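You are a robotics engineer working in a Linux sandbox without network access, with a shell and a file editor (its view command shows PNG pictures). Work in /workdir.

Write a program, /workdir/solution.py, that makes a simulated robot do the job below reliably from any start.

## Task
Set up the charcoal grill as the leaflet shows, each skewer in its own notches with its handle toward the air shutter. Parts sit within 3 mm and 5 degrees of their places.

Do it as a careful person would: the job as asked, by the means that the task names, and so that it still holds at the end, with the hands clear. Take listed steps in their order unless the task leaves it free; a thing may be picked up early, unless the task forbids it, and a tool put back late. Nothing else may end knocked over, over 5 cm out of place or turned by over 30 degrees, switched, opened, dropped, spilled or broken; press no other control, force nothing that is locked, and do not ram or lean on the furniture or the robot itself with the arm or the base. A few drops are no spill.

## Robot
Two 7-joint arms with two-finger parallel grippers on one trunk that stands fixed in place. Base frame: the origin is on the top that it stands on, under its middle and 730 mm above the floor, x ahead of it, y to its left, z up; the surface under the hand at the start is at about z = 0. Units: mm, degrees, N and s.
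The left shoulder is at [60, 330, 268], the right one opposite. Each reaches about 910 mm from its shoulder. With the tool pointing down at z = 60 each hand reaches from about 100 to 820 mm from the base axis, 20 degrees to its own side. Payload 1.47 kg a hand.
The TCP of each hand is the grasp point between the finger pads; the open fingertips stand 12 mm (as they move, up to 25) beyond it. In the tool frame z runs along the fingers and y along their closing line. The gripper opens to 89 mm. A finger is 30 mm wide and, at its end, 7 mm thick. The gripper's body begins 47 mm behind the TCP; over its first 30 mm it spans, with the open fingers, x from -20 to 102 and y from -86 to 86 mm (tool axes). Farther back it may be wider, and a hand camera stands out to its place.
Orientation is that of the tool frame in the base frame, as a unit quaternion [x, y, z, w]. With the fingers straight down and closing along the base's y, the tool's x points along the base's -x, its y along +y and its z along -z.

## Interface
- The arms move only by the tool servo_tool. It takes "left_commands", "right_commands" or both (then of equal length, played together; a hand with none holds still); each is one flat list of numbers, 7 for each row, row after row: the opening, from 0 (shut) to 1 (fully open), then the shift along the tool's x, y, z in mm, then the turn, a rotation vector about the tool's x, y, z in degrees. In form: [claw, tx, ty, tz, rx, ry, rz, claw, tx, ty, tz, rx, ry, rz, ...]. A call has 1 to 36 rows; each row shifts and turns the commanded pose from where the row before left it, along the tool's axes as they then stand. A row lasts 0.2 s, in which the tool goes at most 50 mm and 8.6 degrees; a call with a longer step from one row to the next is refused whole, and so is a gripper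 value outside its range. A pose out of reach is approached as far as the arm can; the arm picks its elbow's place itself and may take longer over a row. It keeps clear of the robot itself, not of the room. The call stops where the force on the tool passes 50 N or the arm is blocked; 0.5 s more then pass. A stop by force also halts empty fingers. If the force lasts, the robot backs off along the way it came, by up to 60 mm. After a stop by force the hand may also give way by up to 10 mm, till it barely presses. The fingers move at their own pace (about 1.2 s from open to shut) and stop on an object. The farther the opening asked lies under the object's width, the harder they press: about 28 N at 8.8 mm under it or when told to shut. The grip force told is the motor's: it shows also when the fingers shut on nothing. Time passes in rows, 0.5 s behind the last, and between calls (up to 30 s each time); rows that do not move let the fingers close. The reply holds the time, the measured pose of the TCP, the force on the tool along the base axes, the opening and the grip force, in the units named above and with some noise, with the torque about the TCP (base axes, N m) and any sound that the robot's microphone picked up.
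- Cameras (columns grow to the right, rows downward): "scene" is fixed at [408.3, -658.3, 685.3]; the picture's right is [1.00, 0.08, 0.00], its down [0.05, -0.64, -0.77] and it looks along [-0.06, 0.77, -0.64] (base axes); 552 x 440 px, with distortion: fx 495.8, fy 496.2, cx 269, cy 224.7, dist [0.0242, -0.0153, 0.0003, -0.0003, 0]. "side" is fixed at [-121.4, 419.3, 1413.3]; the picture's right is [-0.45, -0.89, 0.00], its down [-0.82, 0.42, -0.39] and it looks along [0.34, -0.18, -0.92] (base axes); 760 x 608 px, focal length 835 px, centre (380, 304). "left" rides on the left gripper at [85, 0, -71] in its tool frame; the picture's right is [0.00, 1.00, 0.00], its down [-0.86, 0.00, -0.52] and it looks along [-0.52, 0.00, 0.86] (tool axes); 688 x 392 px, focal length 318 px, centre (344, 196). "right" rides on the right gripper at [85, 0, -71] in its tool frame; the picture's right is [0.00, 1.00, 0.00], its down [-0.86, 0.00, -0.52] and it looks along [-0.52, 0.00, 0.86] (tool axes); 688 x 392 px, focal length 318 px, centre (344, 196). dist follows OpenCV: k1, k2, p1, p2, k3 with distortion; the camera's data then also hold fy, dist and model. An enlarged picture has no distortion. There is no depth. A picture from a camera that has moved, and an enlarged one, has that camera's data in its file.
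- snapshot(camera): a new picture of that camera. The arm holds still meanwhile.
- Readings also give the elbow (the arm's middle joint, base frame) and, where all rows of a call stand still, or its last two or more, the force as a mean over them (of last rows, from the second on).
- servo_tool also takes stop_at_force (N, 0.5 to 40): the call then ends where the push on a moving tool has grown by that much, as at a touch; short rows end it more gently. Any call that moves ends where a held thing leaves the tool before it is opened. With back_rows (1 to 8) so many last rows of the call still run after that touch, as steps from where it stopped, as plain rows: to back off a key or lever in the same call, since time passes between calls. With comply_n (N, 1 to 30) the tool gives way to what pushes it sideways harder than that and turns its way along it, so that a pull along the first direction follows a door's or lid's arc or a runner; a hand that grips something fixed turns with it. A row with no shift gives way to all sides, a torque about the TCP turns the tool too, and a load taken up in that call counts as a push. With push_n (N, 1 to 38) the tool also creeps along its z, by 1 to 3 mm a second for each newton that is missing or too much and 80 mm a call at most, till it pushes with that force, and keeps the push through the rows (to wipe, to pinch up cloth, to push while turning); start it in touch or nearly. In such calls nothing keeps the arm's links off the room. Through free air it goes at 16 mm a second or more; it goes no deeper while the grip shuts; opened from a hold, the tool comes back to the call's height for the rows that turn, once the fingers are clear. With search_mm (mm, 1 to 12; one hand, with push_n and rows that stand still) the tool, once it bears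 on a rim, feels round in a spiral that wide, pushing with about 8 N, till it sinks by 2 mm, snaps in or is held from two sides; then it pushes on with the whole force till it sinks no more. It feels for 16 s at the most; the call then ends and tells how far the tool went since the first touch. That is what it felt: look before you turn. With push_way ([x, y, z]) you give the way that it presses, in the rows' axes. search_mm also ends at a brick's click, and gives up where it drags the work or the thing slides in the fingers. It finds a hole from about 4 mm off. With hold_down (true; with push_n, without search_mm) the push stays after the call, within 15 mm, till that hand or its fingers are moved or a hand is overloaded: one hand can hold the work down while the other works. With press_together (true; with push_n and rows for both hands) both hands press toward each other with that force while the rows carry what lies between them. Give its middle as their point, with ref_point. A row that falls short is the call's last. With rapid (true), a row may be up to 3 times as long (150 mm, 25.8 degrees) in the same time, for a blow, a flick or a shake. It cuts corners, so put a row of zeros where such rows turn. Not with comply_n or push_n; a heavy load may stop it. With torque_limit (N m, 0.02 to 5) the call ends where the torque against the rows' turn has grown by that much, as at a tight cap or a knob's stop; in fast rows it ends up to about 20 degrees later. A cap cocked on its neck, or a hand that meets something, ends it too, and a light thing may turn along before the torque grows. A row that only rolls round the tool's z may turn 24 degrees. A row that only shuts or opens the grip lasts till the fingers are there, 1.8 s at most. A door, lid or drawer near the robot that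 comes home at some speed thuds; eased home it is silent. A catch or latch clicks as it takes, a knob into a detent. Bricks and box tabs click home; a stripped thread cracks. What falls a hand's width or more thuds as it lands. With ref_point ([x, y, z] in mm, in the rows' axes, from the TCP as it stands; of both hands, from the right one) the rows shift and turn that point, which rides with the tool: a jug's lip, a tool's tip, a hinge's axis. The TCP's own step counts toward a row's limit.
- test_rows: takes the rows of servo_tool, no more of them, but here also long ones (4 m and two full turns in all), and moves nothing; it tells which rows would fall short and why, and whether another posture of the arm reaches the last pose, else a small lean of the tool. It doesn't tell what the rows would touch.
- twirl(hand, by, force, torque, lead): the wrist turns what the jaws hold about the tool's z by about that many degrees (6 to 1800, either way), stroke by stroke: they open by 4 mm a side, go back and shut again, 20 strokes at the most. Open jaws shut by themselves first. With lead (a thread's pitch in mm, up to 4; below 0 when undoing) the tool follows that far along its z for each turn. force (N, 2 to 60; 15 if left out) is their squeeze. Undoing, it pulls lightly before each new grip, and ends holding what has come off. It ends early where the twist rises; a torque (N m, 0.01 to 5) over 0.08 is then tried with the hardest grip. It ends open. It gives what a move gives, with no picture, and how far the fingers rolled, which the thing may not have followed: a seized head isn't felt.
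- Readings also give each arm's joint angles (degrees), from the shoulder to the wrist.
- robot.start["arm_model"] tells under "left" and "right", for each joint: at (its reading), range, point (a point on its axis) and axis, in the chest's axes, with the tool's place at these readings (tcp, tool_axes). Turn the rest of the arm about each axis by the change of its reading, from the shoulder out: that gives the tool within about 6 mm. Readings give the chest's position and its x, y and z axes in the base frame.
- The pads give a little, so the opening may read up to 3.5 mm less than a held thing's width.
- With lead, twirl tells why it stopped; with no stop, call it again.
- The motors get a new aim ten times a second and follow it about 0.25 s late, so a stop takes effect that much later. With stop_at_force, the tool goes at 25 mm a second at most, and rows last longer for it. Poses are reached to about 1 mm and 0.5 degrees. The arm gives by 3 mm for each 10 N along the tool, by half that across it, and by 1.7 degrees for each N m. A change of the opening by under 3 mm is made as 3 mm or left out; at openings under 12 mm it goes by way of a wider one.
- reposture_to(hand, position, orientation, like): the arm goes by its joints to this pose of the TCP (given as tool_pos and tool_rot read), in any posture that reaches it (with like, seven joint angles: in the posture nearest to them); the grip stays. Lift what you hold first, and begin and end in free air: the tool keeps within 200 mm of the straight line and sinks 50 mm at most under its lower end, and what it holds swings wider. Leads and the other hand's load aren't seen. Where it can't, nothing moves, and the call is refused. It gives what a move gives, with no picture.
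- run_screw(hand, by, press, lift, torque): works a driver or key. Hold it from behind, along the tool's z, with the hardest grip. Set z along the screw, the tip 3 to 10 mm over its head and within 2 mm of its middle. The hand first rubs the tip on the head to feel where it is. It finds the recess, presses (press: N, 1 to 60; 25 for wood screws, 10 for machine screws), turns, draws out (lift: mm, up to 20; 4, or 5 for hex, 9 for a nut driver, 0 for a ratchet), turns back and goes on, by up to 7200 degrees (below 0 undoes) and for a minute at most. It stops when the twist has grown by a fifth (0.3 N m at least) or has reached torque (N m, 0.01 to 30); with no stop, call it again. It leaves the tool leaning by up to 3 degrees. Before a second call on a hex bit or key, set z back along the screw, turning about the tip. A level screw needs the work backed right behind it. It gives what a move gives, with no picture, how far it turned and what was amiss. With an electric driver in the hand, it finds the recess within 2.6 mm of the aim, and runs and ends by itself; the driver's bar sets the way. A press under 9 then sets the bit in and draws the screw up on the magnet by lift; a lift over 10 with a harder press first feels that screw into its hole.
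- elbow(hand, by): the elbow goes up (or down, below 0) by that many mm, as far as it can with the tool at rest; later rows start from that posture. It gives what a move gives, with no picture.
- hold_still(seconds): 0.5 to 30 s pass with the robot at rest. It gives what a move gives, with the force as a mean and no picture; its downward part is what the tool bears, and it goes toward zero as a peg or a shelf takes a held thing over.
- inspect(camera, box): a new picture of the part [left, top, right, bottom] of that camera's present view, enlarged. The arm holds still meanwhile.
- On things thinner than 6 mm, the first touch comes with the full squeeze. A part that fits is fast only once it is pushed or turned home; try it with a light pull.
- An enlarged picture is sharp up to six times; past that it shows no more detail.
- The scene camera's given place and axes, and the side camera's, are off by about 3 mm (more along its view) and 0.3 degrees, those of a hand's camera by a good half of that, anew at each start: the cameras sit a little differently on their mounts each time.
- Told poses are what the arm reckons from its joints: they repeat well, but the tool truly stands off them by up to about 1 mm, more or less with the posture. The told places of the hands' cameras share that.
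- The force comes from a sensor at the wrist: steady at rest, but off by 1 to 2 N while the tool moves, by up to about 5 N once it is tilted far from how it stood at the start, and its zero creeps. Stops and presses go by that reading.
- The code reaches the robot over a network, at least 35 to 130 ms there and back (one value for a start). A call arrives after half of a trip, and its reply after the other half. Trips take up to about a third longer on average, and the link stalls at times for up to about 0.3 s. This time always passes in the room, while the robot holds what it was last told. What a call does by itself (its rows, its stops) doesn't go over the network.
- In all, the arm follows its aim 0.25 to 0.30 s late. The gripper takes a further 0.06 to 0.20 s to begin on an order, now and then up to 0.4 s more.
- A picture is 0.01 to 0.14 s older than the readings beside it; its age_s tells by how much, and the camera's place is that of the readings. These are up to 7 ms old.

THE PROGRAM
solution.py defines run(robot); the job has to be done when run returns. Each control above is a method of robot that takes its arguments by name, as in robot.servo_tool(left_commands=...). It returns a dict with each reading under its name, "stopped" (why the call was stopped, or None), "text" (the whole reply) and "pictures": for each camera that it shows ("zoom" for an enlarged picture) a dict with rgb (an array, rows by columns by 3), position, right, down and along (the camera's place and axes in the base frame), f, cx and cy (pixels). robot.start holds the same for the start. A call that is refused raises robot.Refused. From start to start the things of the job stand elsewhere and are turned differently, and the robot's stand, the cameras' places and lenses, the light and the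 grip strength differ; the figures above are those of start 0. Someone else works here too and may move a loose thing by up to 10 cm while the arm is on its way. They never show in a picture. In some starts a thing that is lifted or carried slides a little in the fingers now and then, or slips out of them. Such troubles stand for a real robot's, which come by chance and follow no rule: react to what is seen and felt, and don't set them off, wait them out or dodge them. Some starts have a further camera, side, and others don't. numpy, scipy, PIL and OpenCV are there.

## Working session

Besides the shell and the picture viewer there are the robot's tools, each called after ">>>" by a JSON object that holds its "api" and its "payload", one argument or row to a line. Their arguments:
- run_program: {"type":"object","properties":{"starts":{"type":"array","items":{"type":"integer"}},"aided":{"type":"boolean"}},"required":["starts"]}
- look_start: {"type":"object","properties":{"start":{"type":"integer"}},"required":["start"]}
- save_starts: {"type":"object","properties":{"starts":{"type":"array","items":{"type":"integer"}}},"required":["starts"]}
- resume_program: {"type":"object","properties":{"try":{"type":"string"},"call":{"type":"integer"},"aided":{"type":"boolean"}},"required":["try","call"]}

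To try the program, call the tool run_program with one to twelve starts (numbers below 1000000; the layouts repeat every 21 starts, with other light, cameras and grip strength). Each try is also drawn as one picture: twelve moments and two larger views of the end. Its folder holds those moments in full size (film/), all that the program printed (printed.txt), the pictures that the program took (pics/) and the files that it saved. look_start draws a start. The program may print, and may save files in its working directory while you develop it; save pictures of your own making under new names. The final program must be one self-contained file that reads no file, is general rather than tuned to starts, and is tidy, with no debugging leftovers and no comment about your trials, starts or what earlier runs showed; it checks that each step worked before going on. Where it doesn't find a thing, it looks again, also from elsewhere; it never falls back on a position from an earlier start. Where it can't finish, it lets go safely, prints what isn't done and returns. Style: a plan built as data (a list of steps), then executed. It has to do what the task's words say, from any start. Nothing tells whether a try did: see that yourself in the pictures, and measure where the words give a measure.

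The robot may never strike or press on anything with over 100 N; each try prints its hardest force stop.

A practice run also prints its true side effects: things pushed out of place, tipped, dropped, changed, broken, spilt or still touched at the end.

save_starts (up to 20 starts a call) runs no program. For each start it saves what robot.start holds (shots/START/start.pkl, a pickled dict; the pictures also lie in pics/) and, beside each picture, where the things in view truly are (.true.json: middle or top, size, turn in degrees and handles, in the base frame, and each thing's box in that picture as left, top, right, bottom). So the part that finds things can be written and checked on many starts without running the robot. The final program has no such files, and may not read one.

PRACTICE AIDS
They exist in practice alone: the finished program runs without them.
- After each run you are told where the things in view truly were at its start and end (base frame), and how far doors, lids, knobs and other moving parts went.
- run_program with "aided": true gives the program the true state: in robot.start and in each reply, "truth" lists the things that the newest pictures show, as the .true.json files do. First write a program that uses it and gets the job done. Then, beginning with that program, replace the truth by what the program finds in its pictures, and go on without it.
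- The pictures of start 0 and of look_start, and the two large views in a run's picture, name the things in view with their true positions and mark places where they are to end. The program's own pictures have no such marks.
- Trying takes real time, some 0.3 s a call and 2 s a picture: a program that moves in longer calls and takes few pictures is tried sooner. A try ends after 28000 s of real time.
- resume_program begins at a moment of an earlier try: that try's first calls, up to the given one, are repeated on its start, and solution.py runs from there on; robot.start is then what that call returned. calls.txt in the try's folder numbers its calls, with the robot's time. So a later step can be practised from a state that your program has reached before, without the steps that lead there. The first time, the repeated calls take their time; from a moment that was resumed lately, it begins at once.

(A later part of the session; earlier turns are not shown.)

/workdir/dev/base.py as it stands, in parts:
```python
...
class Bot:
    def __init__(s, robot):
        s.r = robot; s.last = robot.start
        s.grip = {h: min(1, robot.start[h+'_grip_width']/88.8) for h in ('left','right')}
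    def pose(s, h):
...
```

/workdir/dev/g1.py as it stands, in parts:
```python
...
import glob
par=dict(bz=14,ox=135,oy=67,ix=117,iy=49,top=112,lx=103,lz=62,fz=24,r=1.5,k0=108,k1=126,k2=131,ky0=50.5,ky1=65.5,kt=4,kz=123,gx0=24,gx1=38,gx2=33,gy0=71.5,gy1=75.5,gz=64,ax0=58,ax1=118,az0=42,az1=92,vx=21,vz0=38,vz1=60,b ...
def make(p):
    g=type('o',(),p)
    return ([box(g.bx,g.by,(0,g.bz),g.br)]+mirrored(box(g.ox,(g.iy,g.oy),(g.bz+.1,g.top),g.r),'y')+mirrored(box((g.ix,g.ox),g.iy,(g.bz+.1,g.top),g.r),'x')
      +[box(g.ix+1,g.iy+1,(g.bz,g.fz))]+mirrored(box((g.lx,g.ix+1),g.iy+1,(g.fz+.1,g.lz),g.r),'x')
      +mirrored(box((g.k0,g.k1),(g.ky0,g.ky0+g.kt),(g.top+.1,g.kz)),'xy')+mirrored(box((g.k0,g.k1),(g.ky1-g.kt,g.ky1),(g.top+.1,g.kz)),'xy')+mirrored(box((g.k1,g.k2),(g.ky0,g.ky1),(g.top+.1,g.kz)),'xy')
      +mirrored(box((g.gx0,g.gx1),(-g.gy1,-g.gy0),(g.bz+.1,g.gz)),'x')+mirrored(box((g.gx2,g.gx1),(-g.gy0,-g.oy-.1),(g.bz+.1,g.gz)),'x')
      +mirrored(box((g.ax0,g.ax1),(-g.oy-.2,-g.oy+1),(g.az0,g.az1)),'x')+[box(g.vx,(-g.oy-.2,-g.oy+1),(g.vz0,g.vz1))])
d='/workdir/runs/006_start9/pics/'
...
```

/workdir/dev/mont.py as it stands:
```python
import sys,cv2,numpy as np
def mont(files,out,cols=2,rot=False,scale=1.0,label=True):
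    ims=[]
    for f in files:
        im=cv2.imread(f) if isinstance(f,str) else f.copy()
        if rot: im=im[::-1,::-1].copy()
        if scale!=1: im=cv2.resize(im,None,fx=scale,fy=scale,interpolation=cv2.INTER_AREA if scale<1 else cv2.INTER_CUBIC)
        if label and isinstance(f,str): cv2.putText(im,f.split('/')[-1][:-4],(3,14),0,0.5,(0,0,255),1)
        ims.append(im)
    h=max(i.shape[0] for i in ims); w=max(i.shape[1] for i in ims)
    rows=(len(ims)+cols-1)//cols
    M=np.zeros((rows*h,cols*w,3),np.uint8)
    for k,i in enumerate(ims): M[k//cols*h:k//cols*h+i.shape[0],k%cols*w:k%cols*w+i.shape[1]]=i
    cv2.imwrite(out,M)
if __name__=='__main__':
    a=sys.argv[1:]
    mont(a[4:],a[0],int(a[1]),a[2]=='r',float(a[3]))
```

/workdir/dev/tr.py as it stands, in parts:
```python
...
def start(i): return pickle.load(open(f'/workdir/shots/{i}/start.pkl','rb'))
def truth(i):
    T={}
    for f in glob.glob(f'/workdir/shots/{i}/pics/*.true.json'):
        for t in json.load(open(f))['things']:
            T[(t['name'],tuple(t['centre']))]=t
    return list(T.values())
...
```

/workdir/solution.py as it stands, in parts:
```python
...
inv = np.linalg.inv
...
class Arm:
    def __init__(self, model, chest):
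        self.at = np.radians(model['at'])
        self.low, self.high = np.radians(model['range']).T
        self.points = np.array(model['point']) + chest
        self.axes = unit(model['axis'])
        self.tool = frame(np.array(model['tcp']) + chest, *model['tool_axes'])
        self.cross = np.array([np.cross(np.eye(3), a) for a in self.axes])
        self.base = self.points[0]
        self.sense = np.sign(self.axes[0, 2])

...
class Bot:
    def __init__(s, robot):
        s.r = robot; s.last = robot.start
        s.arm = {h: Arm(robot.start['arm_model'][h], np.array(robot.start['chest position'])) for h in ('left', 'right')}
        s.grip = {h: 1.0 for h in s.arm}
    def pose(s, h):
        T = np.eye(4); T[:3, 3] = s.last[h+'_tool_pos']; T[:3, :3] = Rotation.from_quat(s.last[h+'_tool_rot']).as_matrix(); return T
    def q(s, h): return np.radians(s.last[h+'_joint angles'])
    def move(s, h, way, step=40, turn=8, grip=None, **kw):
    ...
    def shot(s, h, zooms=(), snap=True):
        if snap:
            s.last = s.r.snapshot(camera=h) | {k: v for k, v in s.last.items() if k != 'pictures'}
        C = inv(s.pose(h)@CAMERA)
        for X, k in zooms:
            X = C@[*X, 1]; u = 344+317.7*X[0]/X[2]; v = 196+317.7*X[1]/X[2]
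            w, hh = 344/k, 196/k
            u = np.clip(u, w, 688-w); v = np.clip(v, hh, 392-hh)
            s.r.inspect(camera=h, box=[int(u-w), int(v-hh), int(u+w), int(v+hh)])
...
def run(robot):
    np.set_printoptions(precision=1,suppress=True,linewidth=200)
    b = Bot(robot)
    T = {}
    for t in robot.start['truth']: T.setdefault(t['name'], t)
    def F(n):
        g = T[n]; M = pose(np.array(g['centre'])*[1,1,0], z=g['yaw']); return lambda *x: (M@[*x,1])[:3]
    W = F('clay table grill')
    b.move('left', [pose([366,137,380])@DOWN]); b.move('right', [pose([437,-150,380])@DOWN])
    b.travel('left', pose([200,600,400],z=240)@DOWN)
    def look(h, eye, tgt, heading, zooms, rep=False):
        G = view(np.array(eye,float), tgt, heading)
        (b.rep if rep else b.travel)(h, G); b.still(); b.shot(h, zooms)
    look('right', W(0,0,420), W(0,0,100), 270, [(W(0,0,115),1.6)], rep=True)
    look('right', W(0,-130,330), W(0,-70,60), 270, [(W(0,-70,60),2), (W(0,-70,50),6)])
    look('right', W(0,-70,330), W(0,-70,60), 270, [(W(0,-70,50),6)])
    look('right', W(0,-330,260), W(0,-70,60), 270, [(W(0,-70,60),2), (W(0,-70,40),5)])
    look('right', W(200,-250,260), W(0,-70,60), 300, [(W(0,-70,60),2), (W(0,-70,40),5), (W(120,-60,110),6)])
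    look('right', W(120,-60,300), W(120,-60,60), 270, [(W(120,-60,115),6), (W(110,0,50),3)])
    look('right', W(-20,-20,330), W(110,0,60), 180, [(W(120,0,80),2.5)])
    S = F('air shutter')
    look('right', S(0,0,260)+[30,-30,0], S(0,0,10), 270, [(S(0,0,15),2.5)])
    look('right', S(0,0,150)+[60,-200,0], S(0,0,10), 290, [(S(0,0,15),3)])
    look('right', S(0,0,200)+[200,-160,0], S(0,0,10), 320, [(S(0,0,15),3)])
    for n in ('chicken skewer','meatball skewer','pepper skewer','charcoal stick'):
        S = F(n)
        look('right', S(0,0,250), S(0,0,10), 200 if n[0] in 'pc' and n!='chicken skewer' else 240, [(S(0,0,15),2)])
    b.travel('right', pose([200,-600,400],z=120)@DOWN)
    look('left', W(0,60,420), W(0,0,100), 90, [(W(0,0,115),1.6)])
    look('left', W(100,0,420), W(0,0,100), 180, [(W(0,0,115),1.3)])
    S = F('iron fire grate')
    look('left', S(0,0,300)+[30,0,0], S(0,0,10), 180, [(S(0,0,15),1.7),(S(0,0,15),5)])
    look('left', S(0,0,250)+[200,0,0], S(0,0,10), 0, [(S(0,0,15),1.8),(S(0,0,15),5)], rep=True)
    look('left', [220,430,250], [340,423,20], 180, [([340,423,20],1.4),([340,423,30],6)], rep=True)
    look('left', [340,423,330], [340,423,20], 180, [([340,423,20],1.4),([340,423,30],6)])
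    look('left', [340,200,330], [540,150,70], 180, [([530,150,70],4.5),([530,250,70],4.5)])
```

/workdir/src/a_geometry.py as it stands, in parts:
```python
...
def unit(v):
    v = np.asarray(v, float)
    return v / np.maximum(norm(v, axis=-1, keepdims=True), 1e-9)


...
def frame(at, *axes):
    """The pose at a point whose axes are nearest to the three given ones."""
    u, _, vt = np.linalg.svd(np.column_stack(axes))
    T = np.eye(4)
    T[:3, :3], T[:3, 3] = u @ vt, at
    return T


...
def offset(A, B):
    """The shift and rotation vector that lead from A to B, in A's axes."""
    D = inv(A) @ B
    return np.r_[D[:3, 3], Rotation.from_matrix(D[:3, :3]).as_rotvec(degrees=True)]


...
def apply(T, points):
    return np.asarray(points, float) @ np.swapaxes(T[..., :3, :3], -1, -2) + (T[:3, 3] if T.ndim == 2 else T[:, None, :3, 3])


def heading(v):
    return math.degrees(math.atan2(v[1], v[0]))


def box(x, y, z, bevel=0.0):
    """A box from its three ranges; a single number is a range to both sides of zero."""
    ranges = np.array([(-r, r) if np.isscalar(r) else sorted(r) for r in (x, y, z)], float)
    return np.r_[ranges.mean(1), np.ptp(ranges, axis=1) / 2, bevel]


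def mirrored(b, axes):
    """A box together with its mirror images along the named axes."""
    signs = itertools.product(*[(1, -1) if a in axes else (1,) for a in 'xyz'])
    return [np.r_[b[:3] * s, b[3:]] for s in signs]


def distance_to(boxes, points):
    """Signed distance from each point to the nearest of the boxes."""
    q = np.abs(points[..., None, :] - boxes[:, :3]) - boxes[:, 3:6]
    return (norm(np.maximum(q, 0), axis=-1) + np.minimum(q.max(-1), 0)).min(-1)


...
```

```bash
cd /workdir/dev; python3 - <<'EOF'
s=open('g1.py').read()
s=s.replace("return ([box(g.bx,g.by,(0,g.bz),g.br)]+mirrored","return [box(g.bx,g.by,(0,g.bz),g.br)]+[b+[0,g.yo,0,0,0,0,0] for b in (mirrored").replace("(g.vz0,g.vz1))])","(g.vz0,g.vz1))])]")
s=s.replace("par=dict(bz=14,","par=dict(yo=3,bz=12.5,").replace("fz=24","fz=31").replace("gx1=38,gx2=33,gy0=71.5,gy1=75.5,gz=64","gx1=37,gx2=32.6,gy0=71.3,gy1=75.3,gz=62")
open('g1.py','w').write(s)
EOF
time OMP_NUM_THREADS=1 python3 g1.py
```

```text
{}
{'r9': array([-1.39,  0.01,  0.93,  0.06, -0.14,  0.15]), 'l0': array([1.4 , 3.64, 0.32, 0.74, 0.29, 0.07])}
[280.32 179.82   0.  ] [ 0.03  0.   -1.06]
[277.69 134.88   0.  ] [  0.     0.   -97.04]
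jit rms [0.46 0.54 0.6  0.15 0.03 0.02] res 0.38200998057370233
{'yo': (3.7, 0.15), 'bz': (11.82, 0.11), 'ox': (135.6, 0.22), 'oy': (67.92, 0.11), 'ix': (117.17, 0.2), 'iy': (49.46, 0.09), 'top': (110.5, 0.2), 'lx': (103.66, 0.29), 'lz': (62.33, 0.77), 'fz': (31.46, 0.79), 'k0': (108.83, 0.19), 'k1': (126.45, 0.23), 'k2': (131.67, 0.24), 'ky0': (51.21, 0.11), 'ky1': (65.82, 0.13), 'kt': (3.78, 0.09), 'kz': (121.34, 0.23), 'gx0': (24.15, 0.06), 'gx1': (37.17, 0.08), 'gx2': (32.69, 0.13), 'gy0': (72.46, 0.15), 'gy1': (76.28, 0.15), 'gz': (60.41, 0.18), 'ax0': (58.23, 0.11), 'ax1': (118.74, 0.21), 'az0': (39.89, 0.15), 'az1': (90.4, 0.19), 'vx': (20.93, 0.09), 'vz0': (35.43, 0.17), 'vz1': (57.13, 0.18), 'bx': (151.04, 0.25), 'by': (86.51, 0.19)}
{'r9': array([-0.96, -0.08,  0.58,  0.06, -0.21,  0.22]), 'l0': array([ 2.  ,  5.23, -0.87,  1.05,  0.21,  0.01])}
[280.3  180.31   0.  ] [ 0.01  0.   -1.13]
[277.16 134.83  -0.  ] [  0.01   0.   -97.02]
jit rms [0.34 0.64 0.41 0.08 0.02 0.02] res 0.23597629609184279
real	0m24.870s
user	0m23.830s
sys	0m0.461s
```

View /workdir/v/m.png

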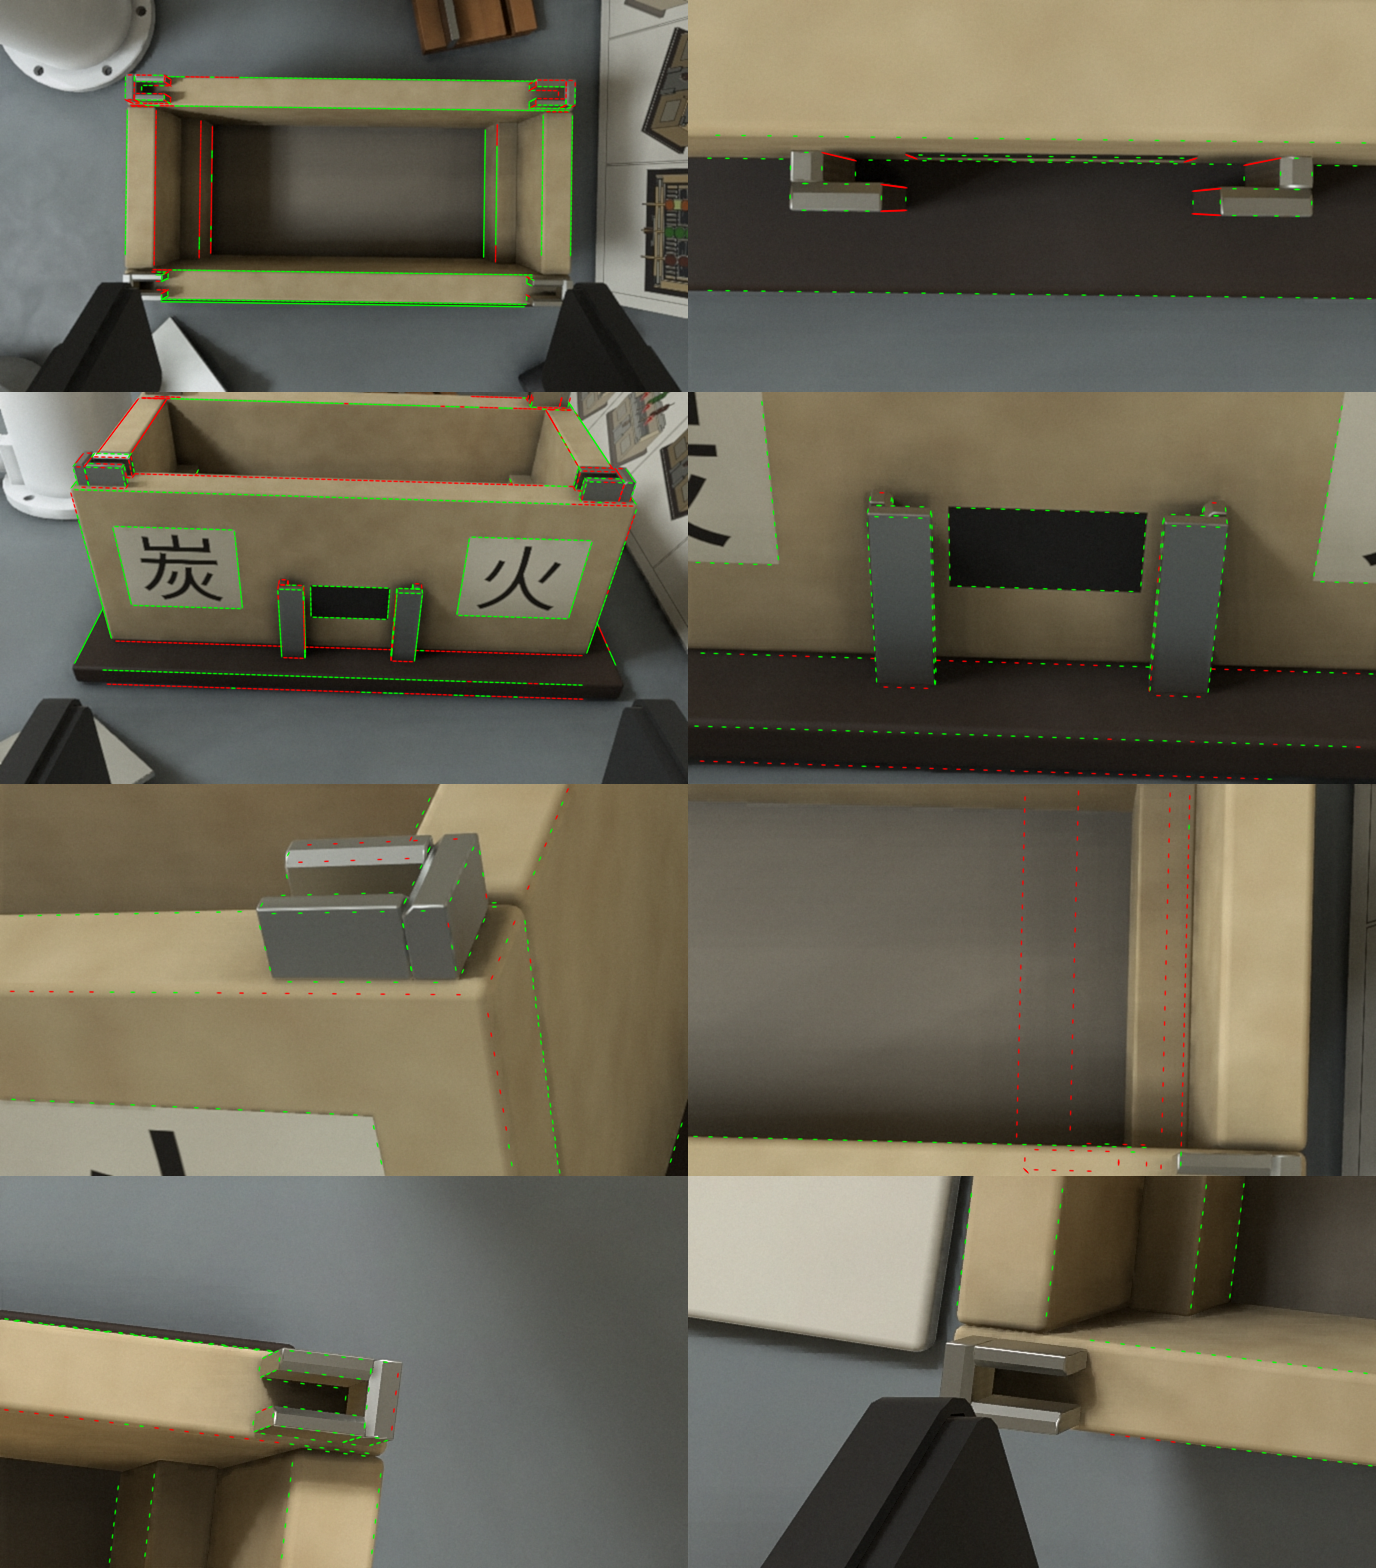

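```bash
cd /workdir; cat > src/e_arm.py <<'EOF'


# ---------------------------------------------------------------- the robot's body

DOWN = pose(y=180)
CAMERA = frame([85, 0, -71], [0, 1, 0], [-.856, 0, -.517], [-.517, 0, .856])
FULL_OPENING = 88.8
TABLE = (np.eye(4), np.array([box(2000, 2000, (-200, 0))]))
ROOM = (np.eye(4), np.array([box((735, 1000), 2000, (0, 1500)),         # the wall behind the table
                             box((-120, 55), 55, (0, 125)), box(30, 30, (0, 1200))]))   # the trunk


def fingertip(opening):
    """How far the fingertips stand beyond the TCP; they swing on 55 mm links."""
    return math.sqrt(55 ** 2 - (opening / 2 - 8.9) ** 2) - 30


def finger_boxes(opening):
    half, tip = opening / 2, fingertip(opening)
    return np.array(mirrored(box(15.5, (half, half + 7), (tip - 41, tip)), 'y')
                    + mirrored(box(12, (half, half + 14), (tip - 41, tip - 11)), 'y')
                    + mirrored(box(14, (max(half - 8, 3), half + 24), (-47, tip - 41)), 'y'))


def surface_points(boxes, spacing):
    points = []
    for b in boxes:
        grid = np.stack(np.meshgrid(*[np.linspace(-1, 1, int(2 * h / spacing) + 2) for h in b[3:6]]), -1).reshape(-1, 3)
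        points.append(b[:3] + b[3:6] * grid[np.abs(grid).max(1) > 0.999])
    return np.vstack(points)


def hand_points(opening):
    """Points over the gripper, in tool axes, with the room that each one needs."""
    elbow = 52 + 0.4 * opening
    body = mirrored(box(7, (40, elbow), (-80, -36 - 0.28 * opening)), 'y') + [
        box(27, 53, (-100, -46)), box(38, 53, (-150, -100)), box((-58, -30), 24, (-123, -84))]
    camera = apply(CAMERA, surface_points([box(15, 15, (-29, 0))], 15))
    fingers, rest = surface_points(finger_boxes(opening), 11), np.vstack([surface_points(body, 24), camera])
    return np.vstack([fingers, rest]), np.r_[np.zeros(len(fingers)), np.full(len(rest), 5.0)]


def clearance(obstacles, points, radii=0.0, enough=40.0):
    """For each row of points, how far they all stay from the obstacles, each a pose and its boxes."""
    radii = np.broadcast_to(radii, points.shape[:2])
    middles = points.mean(1)
    spans = (norm(points - middles[:, None], axis=-1) + radii).max(1)
    least = np.full(len(points), enough)
    for T, boxes in obstacles:
        low, high = (boxes[:, :3] - boxes[:, 3:6]).min(0), (boxes[:, :3] + boxes[:, 3:6]).max(0)
        bounds, back = np.r_[(low + high) / 2, (high - low) / 2][None], inv(T)
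        rows = np.flatnonzero(distance_to(bounds, apply(back, middles)) - spans < least)
        if len(rows):
            local = apply(back, points[rows])
            gaps = distance_to(bounds, local) - radii[rows]
            near = gaps < least[rows, None]
            gaps[near] = distance_to(boxes, local[near]) - radii[rows][near]
            least[rows] = np.minimum(least[rows], gaps.min(1))
    return least


class Arm:
    """Kinematics of one arm, for many postures at once."""

    def __init__(self, model, chest):
        self.reading = np.array(model['at'])
        self.low, self.high = np.array(model['range']).T
        self.points, self.axes = np.array(model['point']) + chest, unit(model['axis'])
        self.tool = frame(np.array(model['tcp']) + chest, *model['tool_axes'])
        self.shoulder, self.sense = self.points[0], np.sign(self.axes[0, 2])
        self.column = (pose(self.shoulder * [1, 1, 0]), np.array([box(64, 48, (0, 330)), box(48, 64, (0, 330))]))

    def forward(self, joints):
        """The tool's poses, and a point and the direction of every joint's axis."""
        turns = np.radians(np.atleast_2d(joints) - self.reading)[..., None, None]
        T = np.tile(np.eye(4), (len(turns), 1, 1))
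        points, axes = [], []
        for i, (point, axis) in enumerate(zip(self.points, self.axes)):
            K, R = np.cross(np.eye(3), axis), T[:, :3, :3].copy()
            points.append(R @ point + T[:, :3, 3])
            axes.append(R @ axis)
            T[:, :3, :3] = R @ (np.eye(3) + np.sin(turns[:, i]) * K + (1 - np.cos(turns[:, i])) * (K @ K))
            T[:, :3, 3] = points[-1] - T[:, :3, :3] @ point
        return T @ self.tool, np.stack(points, 1), np.stack(axes, 1)

    def solve(self, goals, near=None):
        """Joint angles for the goals, with the elbow up, and the strain of each posture (inf: out of reach)."""
        goals = np.reshape(goals, (-1, 4, 4))
        if near is None:
            wrist = goals[:, :3, 3] - 247 * goals[:, :3, 2] - self.shoulder
            q = np.tile([0., -20, 0, 120, 0, 80, 0], (len(goals), 1))
            q[:, 0] = self.sense * np.degrees(np.arctan2(wrist[:, 1], wrist[:, 0]))
            D = np.swapaxes(self.forward(q)[0][:, :3, :3], 1, 2) @ goals[:, :3, :3]
            q[:, 6] = self.sense * np.degrees(np.arctan2(D[:, 1, 0] - D[:, 0, 1], D[:, 0, 0] + D[:, 1, 1]))
        else:
            q = np.array(np.broadcast_to(near, (len(goals), 7)))
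        for i in range(30):
            T, points, axes = self.forward(q)
            turn = Rotation.from_matrix(goals[:, :3, :3] @ np.swapaxes(T[:, :3, :3], 1, 2)).as_rotvec()
            error = np.hstack([goals[:, :3, 3] - T[:, :3, 3], 250 * turn])[..., None]
            Jt = np.radians(np.concatenate([np.cross(axes, T[:, None, :3, 3] - points), 250 * axes], 2))
            J = np.swapaxes(Jt, 1, 2)
            inverse = Jt @ inv(J @ Jt + 0.03 * np.eye(6))
            wish = (-q * [0, 0, 0.6, 0, 0, 0, 0] + 2 * (np.clip(q, self.low + 8, self.high - 8) - q) * [1, 1, 1, 1, 1, 1, 0])
            wish = wish[..., None] * (i < 25)
            step = (inverse @ (error - J @ wish) + wish)[..., 0]
            q += step / np.maximum(1, np.abs(step).max(1, keepdims=True) / 25)
            q[:, :6] = np.clip(q[:, :6], self.low[:6], self.high[:6])
        if near is None:
            q[:, 6] = (q[:, 6] + 180) % 360 - 180
        spare = np.minimum(q - self.low, self.high - q)
        strain = ((np.maximum([30, 20, 30, 12, 30, 30, 35] - spare, 0) / [20, 12, 20, 8, 20, 20, 20]) ** 2).sum(1)
        strain += (np.maximum(50 - q[:, 3], 0) / 15) ** 2 + (np.maximum(25 - q[:, 5], 0) / 20) ** 2
        strain += (q[:, 2] / 60) ** 2 + (q[:, 4] / 90) ** 2
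        reached = (norm(error[..., 0], axis=1) < 0.5) & (spare.min(1) > 1.5) & (spare[:, 6] > 10) & (q[:, 3] > 30)
        return q, np.where(reached, strain, np.inf)

    def link_spheres(self, joints):
        """The tool's poses, and balls that cover the arm from the upper arm to the gripper."""
        T, points, axes = self.forward(joints)
        shoulder, elbow, wrist = points[:, 1], points[:, 3], points[:, 5]
        forearm = axes[:, 4] * np.sign(((wrist - elbow) * axes[:, 4]).sum(1, keepdims=True))
        balls = [((shoulder + elbow) / 2, 100), (elbow, 110)]
        balls += [(wrist - back * forearm, radius) for back, radius in ((0, 75), (70, 80), (140, 85), (210, 75), (280, 80))]
        balls += [(T[:, :3, 3] - back * T[:, :3, 2], 52) for back in (170, 215, 260)]
        return T, np.stack([b[0] for b in balls], 1), np.array([b[1] for b in balls], float)


def view(eye, target, toward):
    """The tool's pose that looks from eye at target, with the fingers on the side of the heading toward."""
    along = unit(np.subtract(target, eye))
    right = unit(np.cross(pose(z=toward)[:3, 0], along))
    return frame(eye, right, np.cross(along, right), along) @ inv(CAMERA)
EOF
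cat > dev/survey_tail.py <<'EOF'

GRILL_BOX=np.array([box(150,88,(0,12)),box(136,77,(0,123))])
def truth_obstacles(truth):
    obs=[]
    for t in truth:
        s=np.array(t['size'])/2
        if t['name']=='leaflet':
            obs.append((pose([*t['centre'][:2],0],z=t['yaw'])@pose([0,-96.5,0],x=54),np.array([box(210,(0,327),(-100,0))])))
        elif t['name']=='air shutter': obs.append((pose(t['centre'],z=t['yaw']),np.array([box(33,48,27)])))
        else: obs.append((pose(t['centre'],z=t['yaw']),np.array([box(*s)])))
    return obs
class Bot:
    def __init__(s, robot):
        s.r = robot; s.last = robot.start
        s.arm = {h: Arm(robot.start['arm_model'][h], np.array(robot.start['chest position'])) for h in ('left', 'right')}
        s.truth={}; s.note(robot.start); s.log=[]
    def note(s,r):
        seen={}
        for t in r.get('truth') or []: seen.setdefault(t['name'],[]).append(t)
        for n,l in seen.items():
            if len(l)>=len(s.truth.get(n,[])): s.truth[n]=l
    def pose(s, h):
        T = np.eye(4); T[:3, 3] = s.last[h+'_tool_pos']; T[:3, :3] = Rotation.from_quat(s.last[h+'_tool_rot']).as_matrix(); return T
    def q(s, h): return np.array(s.last[h+'_joint angles'])
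    def clear(s,h,Q):
        A=s.arm[h]; T,B,r=A.link_spheres(Q); P,pr=hand_points(88.8); o='left' if h=='right' else 'right'
        To,Bo,ro=s.arm[o].link_spheres(s.q(o))
        other=[(np.eye(4),np.array([np.r_[b,[.8*x]*3,0] for b,x in zip(Bo[0],ro)])),(To[0],np.array([box((-60,110),88,(-150,25))])),s.arm[o].column]
        obs=[TABLE,ROOM]+other+truth_obstacles(sum(s.truth.values(),[]))
        if 'leaflet' not in s.truth: obs.append((np.eye(4),np.array([box((540,740),800,(0,270))])))
        return np.minimum(clearance(obs+[A.column],apply(T,P),pr),clearance(obs,B,r))
    def path(s,h,q0,q1):
        A=s.arm[h]
        def ok(a,b):
            c=s.clear(h,np.linspace(a,b,int(np.abs(b-a).max()/4)+2)); return c.min()>=min(15,c[0]-1,c[-1]-1)
        if ok(q0,q1): return [q1]
        for j2,j4 in ((-30,130),(-50,140),(-10,110),(-40,110),(-60,160)):
            for f in (.5,.2,.8):
                v=q0+(q1-q0)*f; v[1:6]=[j2,0,j4,0,180-j4-j2]
                if ok(q0,v) and ok(v,q1): return [v,q1]
            v=q0.copy(); v[1:6]=[j2,0,j4,0,180-j4-j2]; w=q1.copy(); w[1:6]=v[1:6]
            if ok(q0,v) and ok(v,w) and ok(w,q1): return [v,w,q1]
    def go(s,h,goals):
        A=s.arm[h]; Q,st=A.solve(goals); goals=np.reshape(goals,(-1,4,4))
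        c=s.clear(h,Q)
        for i in np.argsort(st+np.arange(len(st))*.3):
            if st[i]>4 or c[i]<20: continue
            p=s.path(h,s.q(h),Q[i])
            if not p: continue
            t0=s.last['clock']; q=s.q(h)
            try:
                for w in p:
                    n=int(np.abs((w-q)/[1,1,1,1,1,1,2.5]).max()/70)+1
                    for k in range(1,n+1):
                        v=q+(w-q)*k/n; T=goals[i] if (w is p[-1] and k==n) else A.forward(v)[0][0]
                        s.last=s.r.reposture_to(hand=h,position=T[:3,3].tolist(),orientation=Rotation.from_matrix(T[:3,:3]).as_quat().tolist(),like=v.tolist())
                        if s.last['stopped']: print('STOP',s.last['stopped'])
                    q=w
            except s.r.Refused as e:
                print('REFUSED',h,e,q.round(),v.round()); continue
            print('go',h,len(p),'want',Q[i].round(),'dq',(s.q(h)-Q[i]).round(),'dt',round(s.last['clock']-t0,1),'err',offset(goals[i],s.pose(h)).round(1))
            return True
        print('NO WAY',h,st.round(1),c.round()); return False
    def shot(s,h,tag,zooms=()):
        s.last=s.r.hold_still(seconds=1.0)
        r=s.r.snapshot(camera=h); s.note(r); s.keep(h,tag,r['pictures'][h],r)
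        C = inv(s.pose(h)@CAMERA)
        for X, k in zooms:
            X = C@[*X, 1]; u = 344+317.7*X[0]/X[2]; v = 196+317.7*X[1]/X[2]
            w, hh = 344/k, 196/k
            u = np.clip(u, w, 688-w); v = np.clip(v, hh, 392-hh)
            r=s.r.inspect(camera=h, box=[int(u-w), int(v-hh), int(u+w), int(v+hh)]); s.keep(h,tag+'_zoom',r['pictures']['zoom'],r)
    def keep(s,h,tag,pic,r):
        s.log.append(dict(hand=h,tag=tag,shot=pic,tool=s.pose(h),opening=s.last[h+'_grip_width'],truth=r.get('truth'),joints={k:s.q(k) for k in s.arm},keys=list(r)))

def run(robot):
    import pickle
    np.set_printoptions(precision=1,suppress=True,linewidth=200)
    b=Bot(robot)
    park={'left':pose([110,640,380],z=260)@DOWN,'right':pose([110,-640,380],z=100)@DOWN}
    def F(n,i=0):
        g=b.truth[n][i]; M=pose(np.array(g['centre'])*[1,1,0],z=g['yaw']); return lambda *x: apply(M,x)
    def az(h,p): return heading(p-b.arm[h].shoulder)
    b.go('right',park['right'])
    for h,spots in (('left',[(380,-60),(380,250),(340,560)]),('right',[(380,100),(380,-170),(340,-480)])):
        for x,y in spots:
            if b.go(h,[view([x,y,z],[x,y,0],180) for z in (540,500,460)]): b.shot(h,'overview')
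        W=F('clay table grill'); a=az(h,W(0,0,0))
        for rel,lean,d in ((-120,0,300),(-40,31,270),(40,0,280),(120,31,270)):
            goals=[]
            for dr,dl,dd in itertools.product((0,20,-20),(0,12,-12),(0,50)):
                t=a+180+rel+dr; v=apply(pose(z=t),[-math.sin(math.radians(lean+dl)),0,math.cos(math.radians(lean+dl))])
                goals.append(view(W(0,0,100)+v*(d+dd),W(0,0,100),t))
            if b.go(h,goals): b.shot(h,'grill')
        yaw=b.truth['clay table grill'][0]['yaw']
        if b.go(h,[view(W(x,y,z),W(0,-70,60),yaw+t) for x,y,z in ((0,-150,320),(60,-130,330),(-60,-130,330),(0,-100,380)) for t in (90,0,180,-90)]): b.shot(h,'front',[(W(0,-70,55),3)])
        if h=='left' and 'leaflet' in b.truth:
            L=F('leaflet'); t=b.truth['leaflet'][0]['yaw']
            if b.go(h,[view(L(x,y,z),L(150,-55,60),t+tt) for tt in (-90,90) for x,y,z in ((150,-200,300),(100,-180,330),(150,-150,370),(50,-150,400))]): b.shot(h,'leaflet',[(L(153,-53,62),4)])
        for n,i in ([('iron fire grate',0),('notched rail',0),('notched rail',-1)] if h=='left' else [('air shutter',0),('charcoal stick',0),('chicken skewer',0),('pepper skewer',0),('meatball skewer',0)]):
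            if n not in b.truth: continue
            c=F(n,i)(0,0,15); a=az(h,c)
            for rel in ((0,) if 'rail' in n or 'charc' in n else (-50,50)):
                goals=[]
                for dr,lean,d in itertools.product((0,40,-40,90,-90),(22,10,34),(240,290)):
                    t=a+180+rel+dr; v=apply(pose(z=t),[-math.sin(math.radians(lean)),0,math.cos(math.radians(lean))])
                    goals.append(view(c+v*d,c,t))
                if b.go(h,goals): b.shot(h,n)
        b.go(h,park[h])
    pickle.dump(dict(log=b.log,truth=b.truth,start={k:v for k,v in robot.start.items()}),open('survey.pkl','wb'))
EOF
cat src/a_geometry.py src/e_arm.py dev/survey_tail.py > solution.py
```

```text
(no output)
```

>>> {"api": "run_program", "payload": {
  "starts": [0,9],
  "aided": true
}}

```text
start 0: the program ran to its end; ended at 158 s after 107 calls; force stops 0; side effects: none; picture: runs/007_start0/film.png
truly, at the start (base frame, mm): clay table grill middle [278.0, 135.0, 62.0], turned -97.0 degrees; iron fire grate middle [267.0, 525.0, 16.0], turned 117.0 degrees; air shutter middle [613.0, -119.0, 4.0], turned -63.0 degrees; notched rail middle [402.0, 452.0, 20.0], turned -89.0 degrees; charcoal stick middle [559.0, 72.0, 13.0], turned -92.0 degrees; notched rail middle [450.0, 453.0, 20.0], turned -89.0 degrees; charcoal stick middle [467.0, -201.0, 13.0], turned -40.0 degrees; chicken skewer middle [147.0, -68.0, 16.0], turned -98.0 degrees; pepper skewer middle [224.0, -196.0, 21.0], turned 22.0 degrees; meatball skewer middle [458.0, 62.0, 13.0], turned -35.0 degrees; shutter stand middle [445.0, -85.0, 20.0], turned -90.0 degrees; skewer plate middle [249.0, -155.0, 5.0], turned -99.0 degrees
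truly, at the end (base frame, mm): clay table grill middle [278.0, 135.0, 62.0], turned -97.0 degrees; iron fire grate middle [267.0, 525.0, 16.0], turned 117.0 degrees; air shutter middle [613.0, -119.0, 4.0], turned -63.0 degrees; notched rail middle [402.0, 452.0, 20.0], turned -89.0 degrees; charcoal stick middle [559.0, 72.0, 13.0], turned -92.0 degrees; notched rail middle [450.0, 453.0, 20.0], turned -89.0 degrees; charcoal stick middle [467.0, -201.0, 13.0], turned -40.0 degrees; chicken skewer middle [147.0, -68.0, 16.0], turned -98.0 degrees; pepper skewer middle [224.0, -196.0, 21.0], turned 22.0 degrees; meatball skewer middle [458.0, 62.0, 13.0], turned -35.0 degrees
0.  0. -0.] dt 1.8 err [-0.6 -0.2  0.1  0.1 -0.1  0.1]
go left 1 want [-81. -31.  -0. 120.  -0.  90.  -1.] dq [ 3. -0. -2.  0. -1. -0.  1.] dt 2.9 err [0.2 1.  0.9 0.  0.  0.1]
go right 1 want [ 69.  -3.   0.  94. -30.  78.  72.] dq [-4. -0.  3.  0.  0. -0. -0.] dt 7.0 err [ 0.8  0.4  0.2  0.2 -0.2  0.1]
go right 1 want [ 43. -47.   0. 131. -22.  74.  46.] dq [-2. -0.  1.  0.  1. -1. -1.] dt 1.8 err [ 0.5  1.2  0.4 -0.1 -0.  -0. ]
go right 1 want [-50. -54.  -0. 133.  24.  80. -50.] dq [ 1.  0. -1. -0. -1. -0.  1.] dt 4.3 err [-0.2  0.5  0.3  0.1 -0.3 -0.1]
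go right 1 want [ 70.  20.   0.  78. -11.  97. 145.] dq [-1.  0.  1.  0. -0.  0.  0.] dt 5.8 err [-0.1  0.5  0.2  0.   0.2 -0. ]
go right 1 want [61. 16.  0. 92. -0. 72. 36.] dq [-2.  0.  3. -0. -1. -0.  1.] dt 3.0 err [-0.1 -0.6 -0.4  0.1  0.1 -0.1]
go right 1 want [ 54. -11.  -0. 129.  34.  47. -71.] dq [-3. -0.  3. -0.  1.  1. -0.] dt 3.1 err [-0.3 -0.2 -0.1  0.2 -0.2  0. ]
go right 1 want [  70.    3.   -0.  109.    0.   69. -115.] dq [-12.   0.  13.   0.  -1.  -0.   0.] dt 1.8 err [-0.3  0.2 -0.4  0.  -0.1 -0.3]
go right 1 want [  68.    7.   -0.  108.   15.   69. -110.] dq [-3. -0.  3.  0. -1. -0.  0.] dt 1.2 err [ 0.2  0.1 -0.   0.  -0.2 -0.1]
go right 2 want [ 27.  19.  -0. 110. -26.  42.  74.] dq [ 1.  0. -1. -0.  0.  0. -0.] dt 5.4 err [ 0.4 -0.3  0.4 -0.2  0.  -0. ]
go right 1 want [ 20.  25.   0.  97.   9.  52. -56.] dq [-1.  0.  1. -0. -1.  0.  1.] dt 3.4 err [-0.3 -0.5  0.1 -0.1 -0.2  0.2]
go right 1 want [39. 34.  0. 85.  0. 52. -0.] dq [ 0.  0. -0. -0. -0.  0.  0.] dt 2.0 err [ 0.6 -0.1  0.  -0.2 -0.1  0. ]
go right 1 want [ 73. -37.   0. 164. -10.  48.  58.] dq [-2. -0.  2.  0.  2. -0. -1.] dt 4.0 err [0.8 0.4 0.2 0.1 0.2 0. ]
go right 1 want [ 70. -37.  -0. 164.  10.  48. -58.] dq [-0.  0.  0. -0.  0.  0. -0.] dt 3.2 err [ 0.1  0.4  0.5  0.2 -0.1  0. ]
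go right 1 want [ 42. -58.  -0. 173.  -9.  59.  57.] dq [-1. -0.  1.  0.  2. -0. -1.] dt 4.0 err [-0.2 -0.2 -0.3  0.2 -0.  -0. ]
go right 1 want [ 36. -58.   0. 173.   9.  59. -57.] dq [ 1. -0. -1.  0. -1. -0.  0.] dt 3.1 err [ 0.  -0.   0.1 -0.1  0.1 -0. ]
go right 1 want [ 45.  19.  -0. 106.  -9.  49.  57.] dq [ 0.  0. -0. -0.  0. -0.  0.] dt 4.1 err [ 0.  -0.6  0.2  0.1  0.   0.2]
go right 1 want [ 44.  19.   0. 106.   9.  49. -57.] dq [-2.  0.  3. -0. -1. -0.  1.] dt 3.1 err [ 0.2 -0.3  0.2 -0.  -0.  -0.2]
go right 1 want [-81. -31.  -0. 120.  -0.  90.  -1.] dq [ 3. -0. -2.  0. -1.  0.  1.] dt 4.1 err [-0.6  0.5 -0.3  0.2  0.1  0. ]

start 9: the program ran to its end; ended at 162 s after 108 calls; force stops 0; side effects: none; picture: runs/007_start9/film.png
truly, at the start (base frame, mm): clay table grill middle [281.0, 180.0, 62.0], turned -1.0 degrees; iron fire grate middle [210.0, 492.0, 16.0], turned 92.0 degrees; air shutter middle [145.0, 26.0, 4.0], turned 44.0 degrees; notched rail middle [339.0, 423.0, 20.0], turned -79.0 degrees; charcoal stick middle [430.0, -325.0, 13.0], turned -56.0 degrees; notched rail middle [115.0, 541.0, 12.0], turned -90.0 degrees; charcoal stick middle [460.0, 45.0, 13.0], turned 29.0 degrees; chicken skewer middle [288.0, -273.0, 21.0], turned -139.0 degrees; pepper skewer middle [587.0, -39.0, 13.0], turned 78.0 degrees; meatball skewer middle [208.0, -134.0, 21.0], turned -73.0 degrees; shutter stand middle [395.0, -85.0, 20.0], turned -90.0 degrees; skewer plate middle [241.0, -194.0, 5.0], turned -73.0 degrees; leaflet middle [583.0, 304.0, 133.0], turned -91.0 degrees; rail holder middle [363.0, 428.0, 9.0], turned -79.0 degrees
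truly, at the end (base frame, mm): clay table grill middle [281.0, 180.0, 62.0], turned -1.0 degrees; iron fire grate middle [210.0, 492.0, 16.0], turned 92.0 degrees; air shutter middle [145.0, 26.0, 4.0], turned 44.0 degrees; notched rail middle [339.0, 423.0, 20.0], turned -79.0 degrees; charcoal stick middle [430.0, -325.0, 13.0], turned -56.0 degrees; notched rail middle [115.0, 541.0, 12.0], turned -90.0 degrees; charcoal stick middle [460.0, 45.0, 13.0], turned 29.0 degrees; chicken skewer middle [288.0, -273.0, 21.0], turned -139.0 degrees; pepper skewer middle [587.0, -39.0, 13.0], turned 78.0 degrees; meatball skewer middle [208.0, -134.0, 21.0], turned -73.0 degrees
ft 1 want [-81. -31.  -0. 120.   0.  90.  -1.] dq [ 3. -0. -2.  0. -1. -0.  1.] dt 1.7 err [-0.5 -0.2  0.5  0.3  0.2 -0.2]
go right 1 want [ 69.  -3.   0.  94. -30.  78.  72.] dq [-5.  0.  4. -0.  0.  0.  0.] dt 7.0 err [ 0.9  0.4  0.5 -0.2 -0.   0.3]
go right 1 want [ 43. -47.   0. 131. -22.  74.  45.] dq [-2.  0.  1. -0.  1. -1. -1.] dt 2.6 err [ 0.3 -0.3  0.5 -0.  -0.2 -0.3]
go right 1 want [-50. -54.  -0. 133.  24.  80. -50.] dq [ 1. -0. -0.  0. -1. -0.  1.] dt 3.6 err [-0.  -0.4 -0.3  0.  -0.  -0.1]
NO WAY right [0.3 inf 0.  0.  inf inf 0.1 0.1 0.  0.  0.2 0.4 inf inf 0.1 0.  inf inf] [ -57.  -67.   -3.    3.  -96. -121.  -69.  -72.   -1.    4. -115. -141.  -41.  -40.    9.   12.  -88.  -76.]
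go right 1 want [63. 25.  0. 79. -0. 76. 37.] dq [-2.  0.  2. -0. -1.  0.  0.] dt 5.6 err [ 0.5  0.8 -0.1  0.1 -0.1  0.1]
go right 1 want [ 57.  -4.  -0. 121.  33.  46. -70.] dq [-3.  0.  3. -0.  0.  0. -0.] dt 3.2 err [-0.5  0.6  0.   0.2 -0.   0.1]
go right 1 want [  64.   19.   -0.   85.   10.   82. -125.] dq [-2. -0.  2.  0. -1. -0.  0.] dt 2.0 err [-1.  -0.2 -0.7 -0.3  0.  -0.2]
go right 1 want [ 65.  12.   0. 100.  -6.  81. 158.] dq [ 1.  0. -1. -0.  0.  0. -0.] dt 8.0 err [-0.2  0.1 -0.1 -0.1  0.2  0.1]
go right 1 want [ 76. -18.   0. 142.  -9.  51.  55.] dq [ 1. -0. -0.  0. -0. -0.  0.] dt 3.1 err [-0.5 -0.4 -0.4  0.1  0.1 -0.2]
go right 1 want [ 75. -16.  -0. 148.  11.  42. -59.] dq [-1.  0.  1. -0.  0.  0. -0.] dt 3.2 err [ 0.5  0.1  0.2  0.1 -0.   0. ]
go right 1 want [  1. -16.  -0. 149.   0.  38.  -0.] dq [ 0. -0. -0. -0. -0.  0.  0.] dt 3.4 err [-0.5  0.7 -0.2 -0.1 -0.2  0. ]
go right 1 want [ 17. -49.   0. 170.  -9.  54.  57.] dq [ 0. -0. -1.  0. -0. -0.  0.] dt 2.2 err [-0.7  0.5  0.4  0.3  0.1 -0.1]
go right 1 want [ 11. -49.  -0. 170.   9.  54. -57.] dq [ 1.  0. -1. -0. -1.  0.  1.] dt 3.2 err [ 0.3  0.  -0.1  0.2 -0.   0.3]
go right 1 want [30. 27. -0. 95. -9. 53. 56.] dq [ 1.  0. -1. -0.  1.  0. -0.] dt 4.1 err [ 0.1 -0.1  0.1 -0.2 -0.1  0.1]
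go right 1 want [ 28.  27.   0.  95.   9.  53. -56.] dq [ 0.  0. -0. -0.  0.  0. -0.] dt 3.1 err [-0.2 -0.1  0.3  0.2  0.1  0.1]
go right 1 want [ 55. -46.   0. 168.  -9.  52.  58.] dq [-2. -0.  2.  0.  2. -0. -1.] dt 4.0 err [-0.1  0.2  0.1  0.1  0.2  0. ]
go right 1 want [ 51. -46.  -0. 168.   9.  52. -58.] dq [ 0.  0. -0.  0. -0. -0.  0.] dt 3.2 err [-0.5 -0.   0.5  0.  -0.2  0.1]
go right 1 want [-81. -31.  -0. 120.   0.  90.  -1.] dq [ 1. -0. -1.  0. -0. -0.  1.] dt 4.5 err [0.  0.5 0.1 0.1 0.1 0.1]
```

```bash
cd /workdir; ls runs/007_start0 ; du -sh runs/007_start0; df -h /workdir | tail -1; grep -h "REFUSED\|NO WAY\|STOP" runs/007*/printed.txt | cut -c1-200; sed -i "s/^            print('go',h.*$//; s/print('NO WAY',h,st.round(1),c.round())/print('NO WAY',h)/" dev/survey_tail.py; cat src/a_geometry.py src/e_arm.py dev/survey_tail.py > solution.py
```

```text
calls.txt
film
film.png
pics
printed.txt
solution.py
survey.pkl
45M	runs/007_start0
/dev/vda        252G  1.8G   80G   3% /
NO WAY right [0.3 inf 0.  0.  inf inf 0.1 0.1 0.  0.  0.2 0.4 inf inf 0.1 0.  inf inf] [ -57.  -67.   -3.    3.  -96. -121.  -69.  -72.   -1.    4. -115. -141.  -41.  -40.    9.   12.  -88.  -76.]
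```

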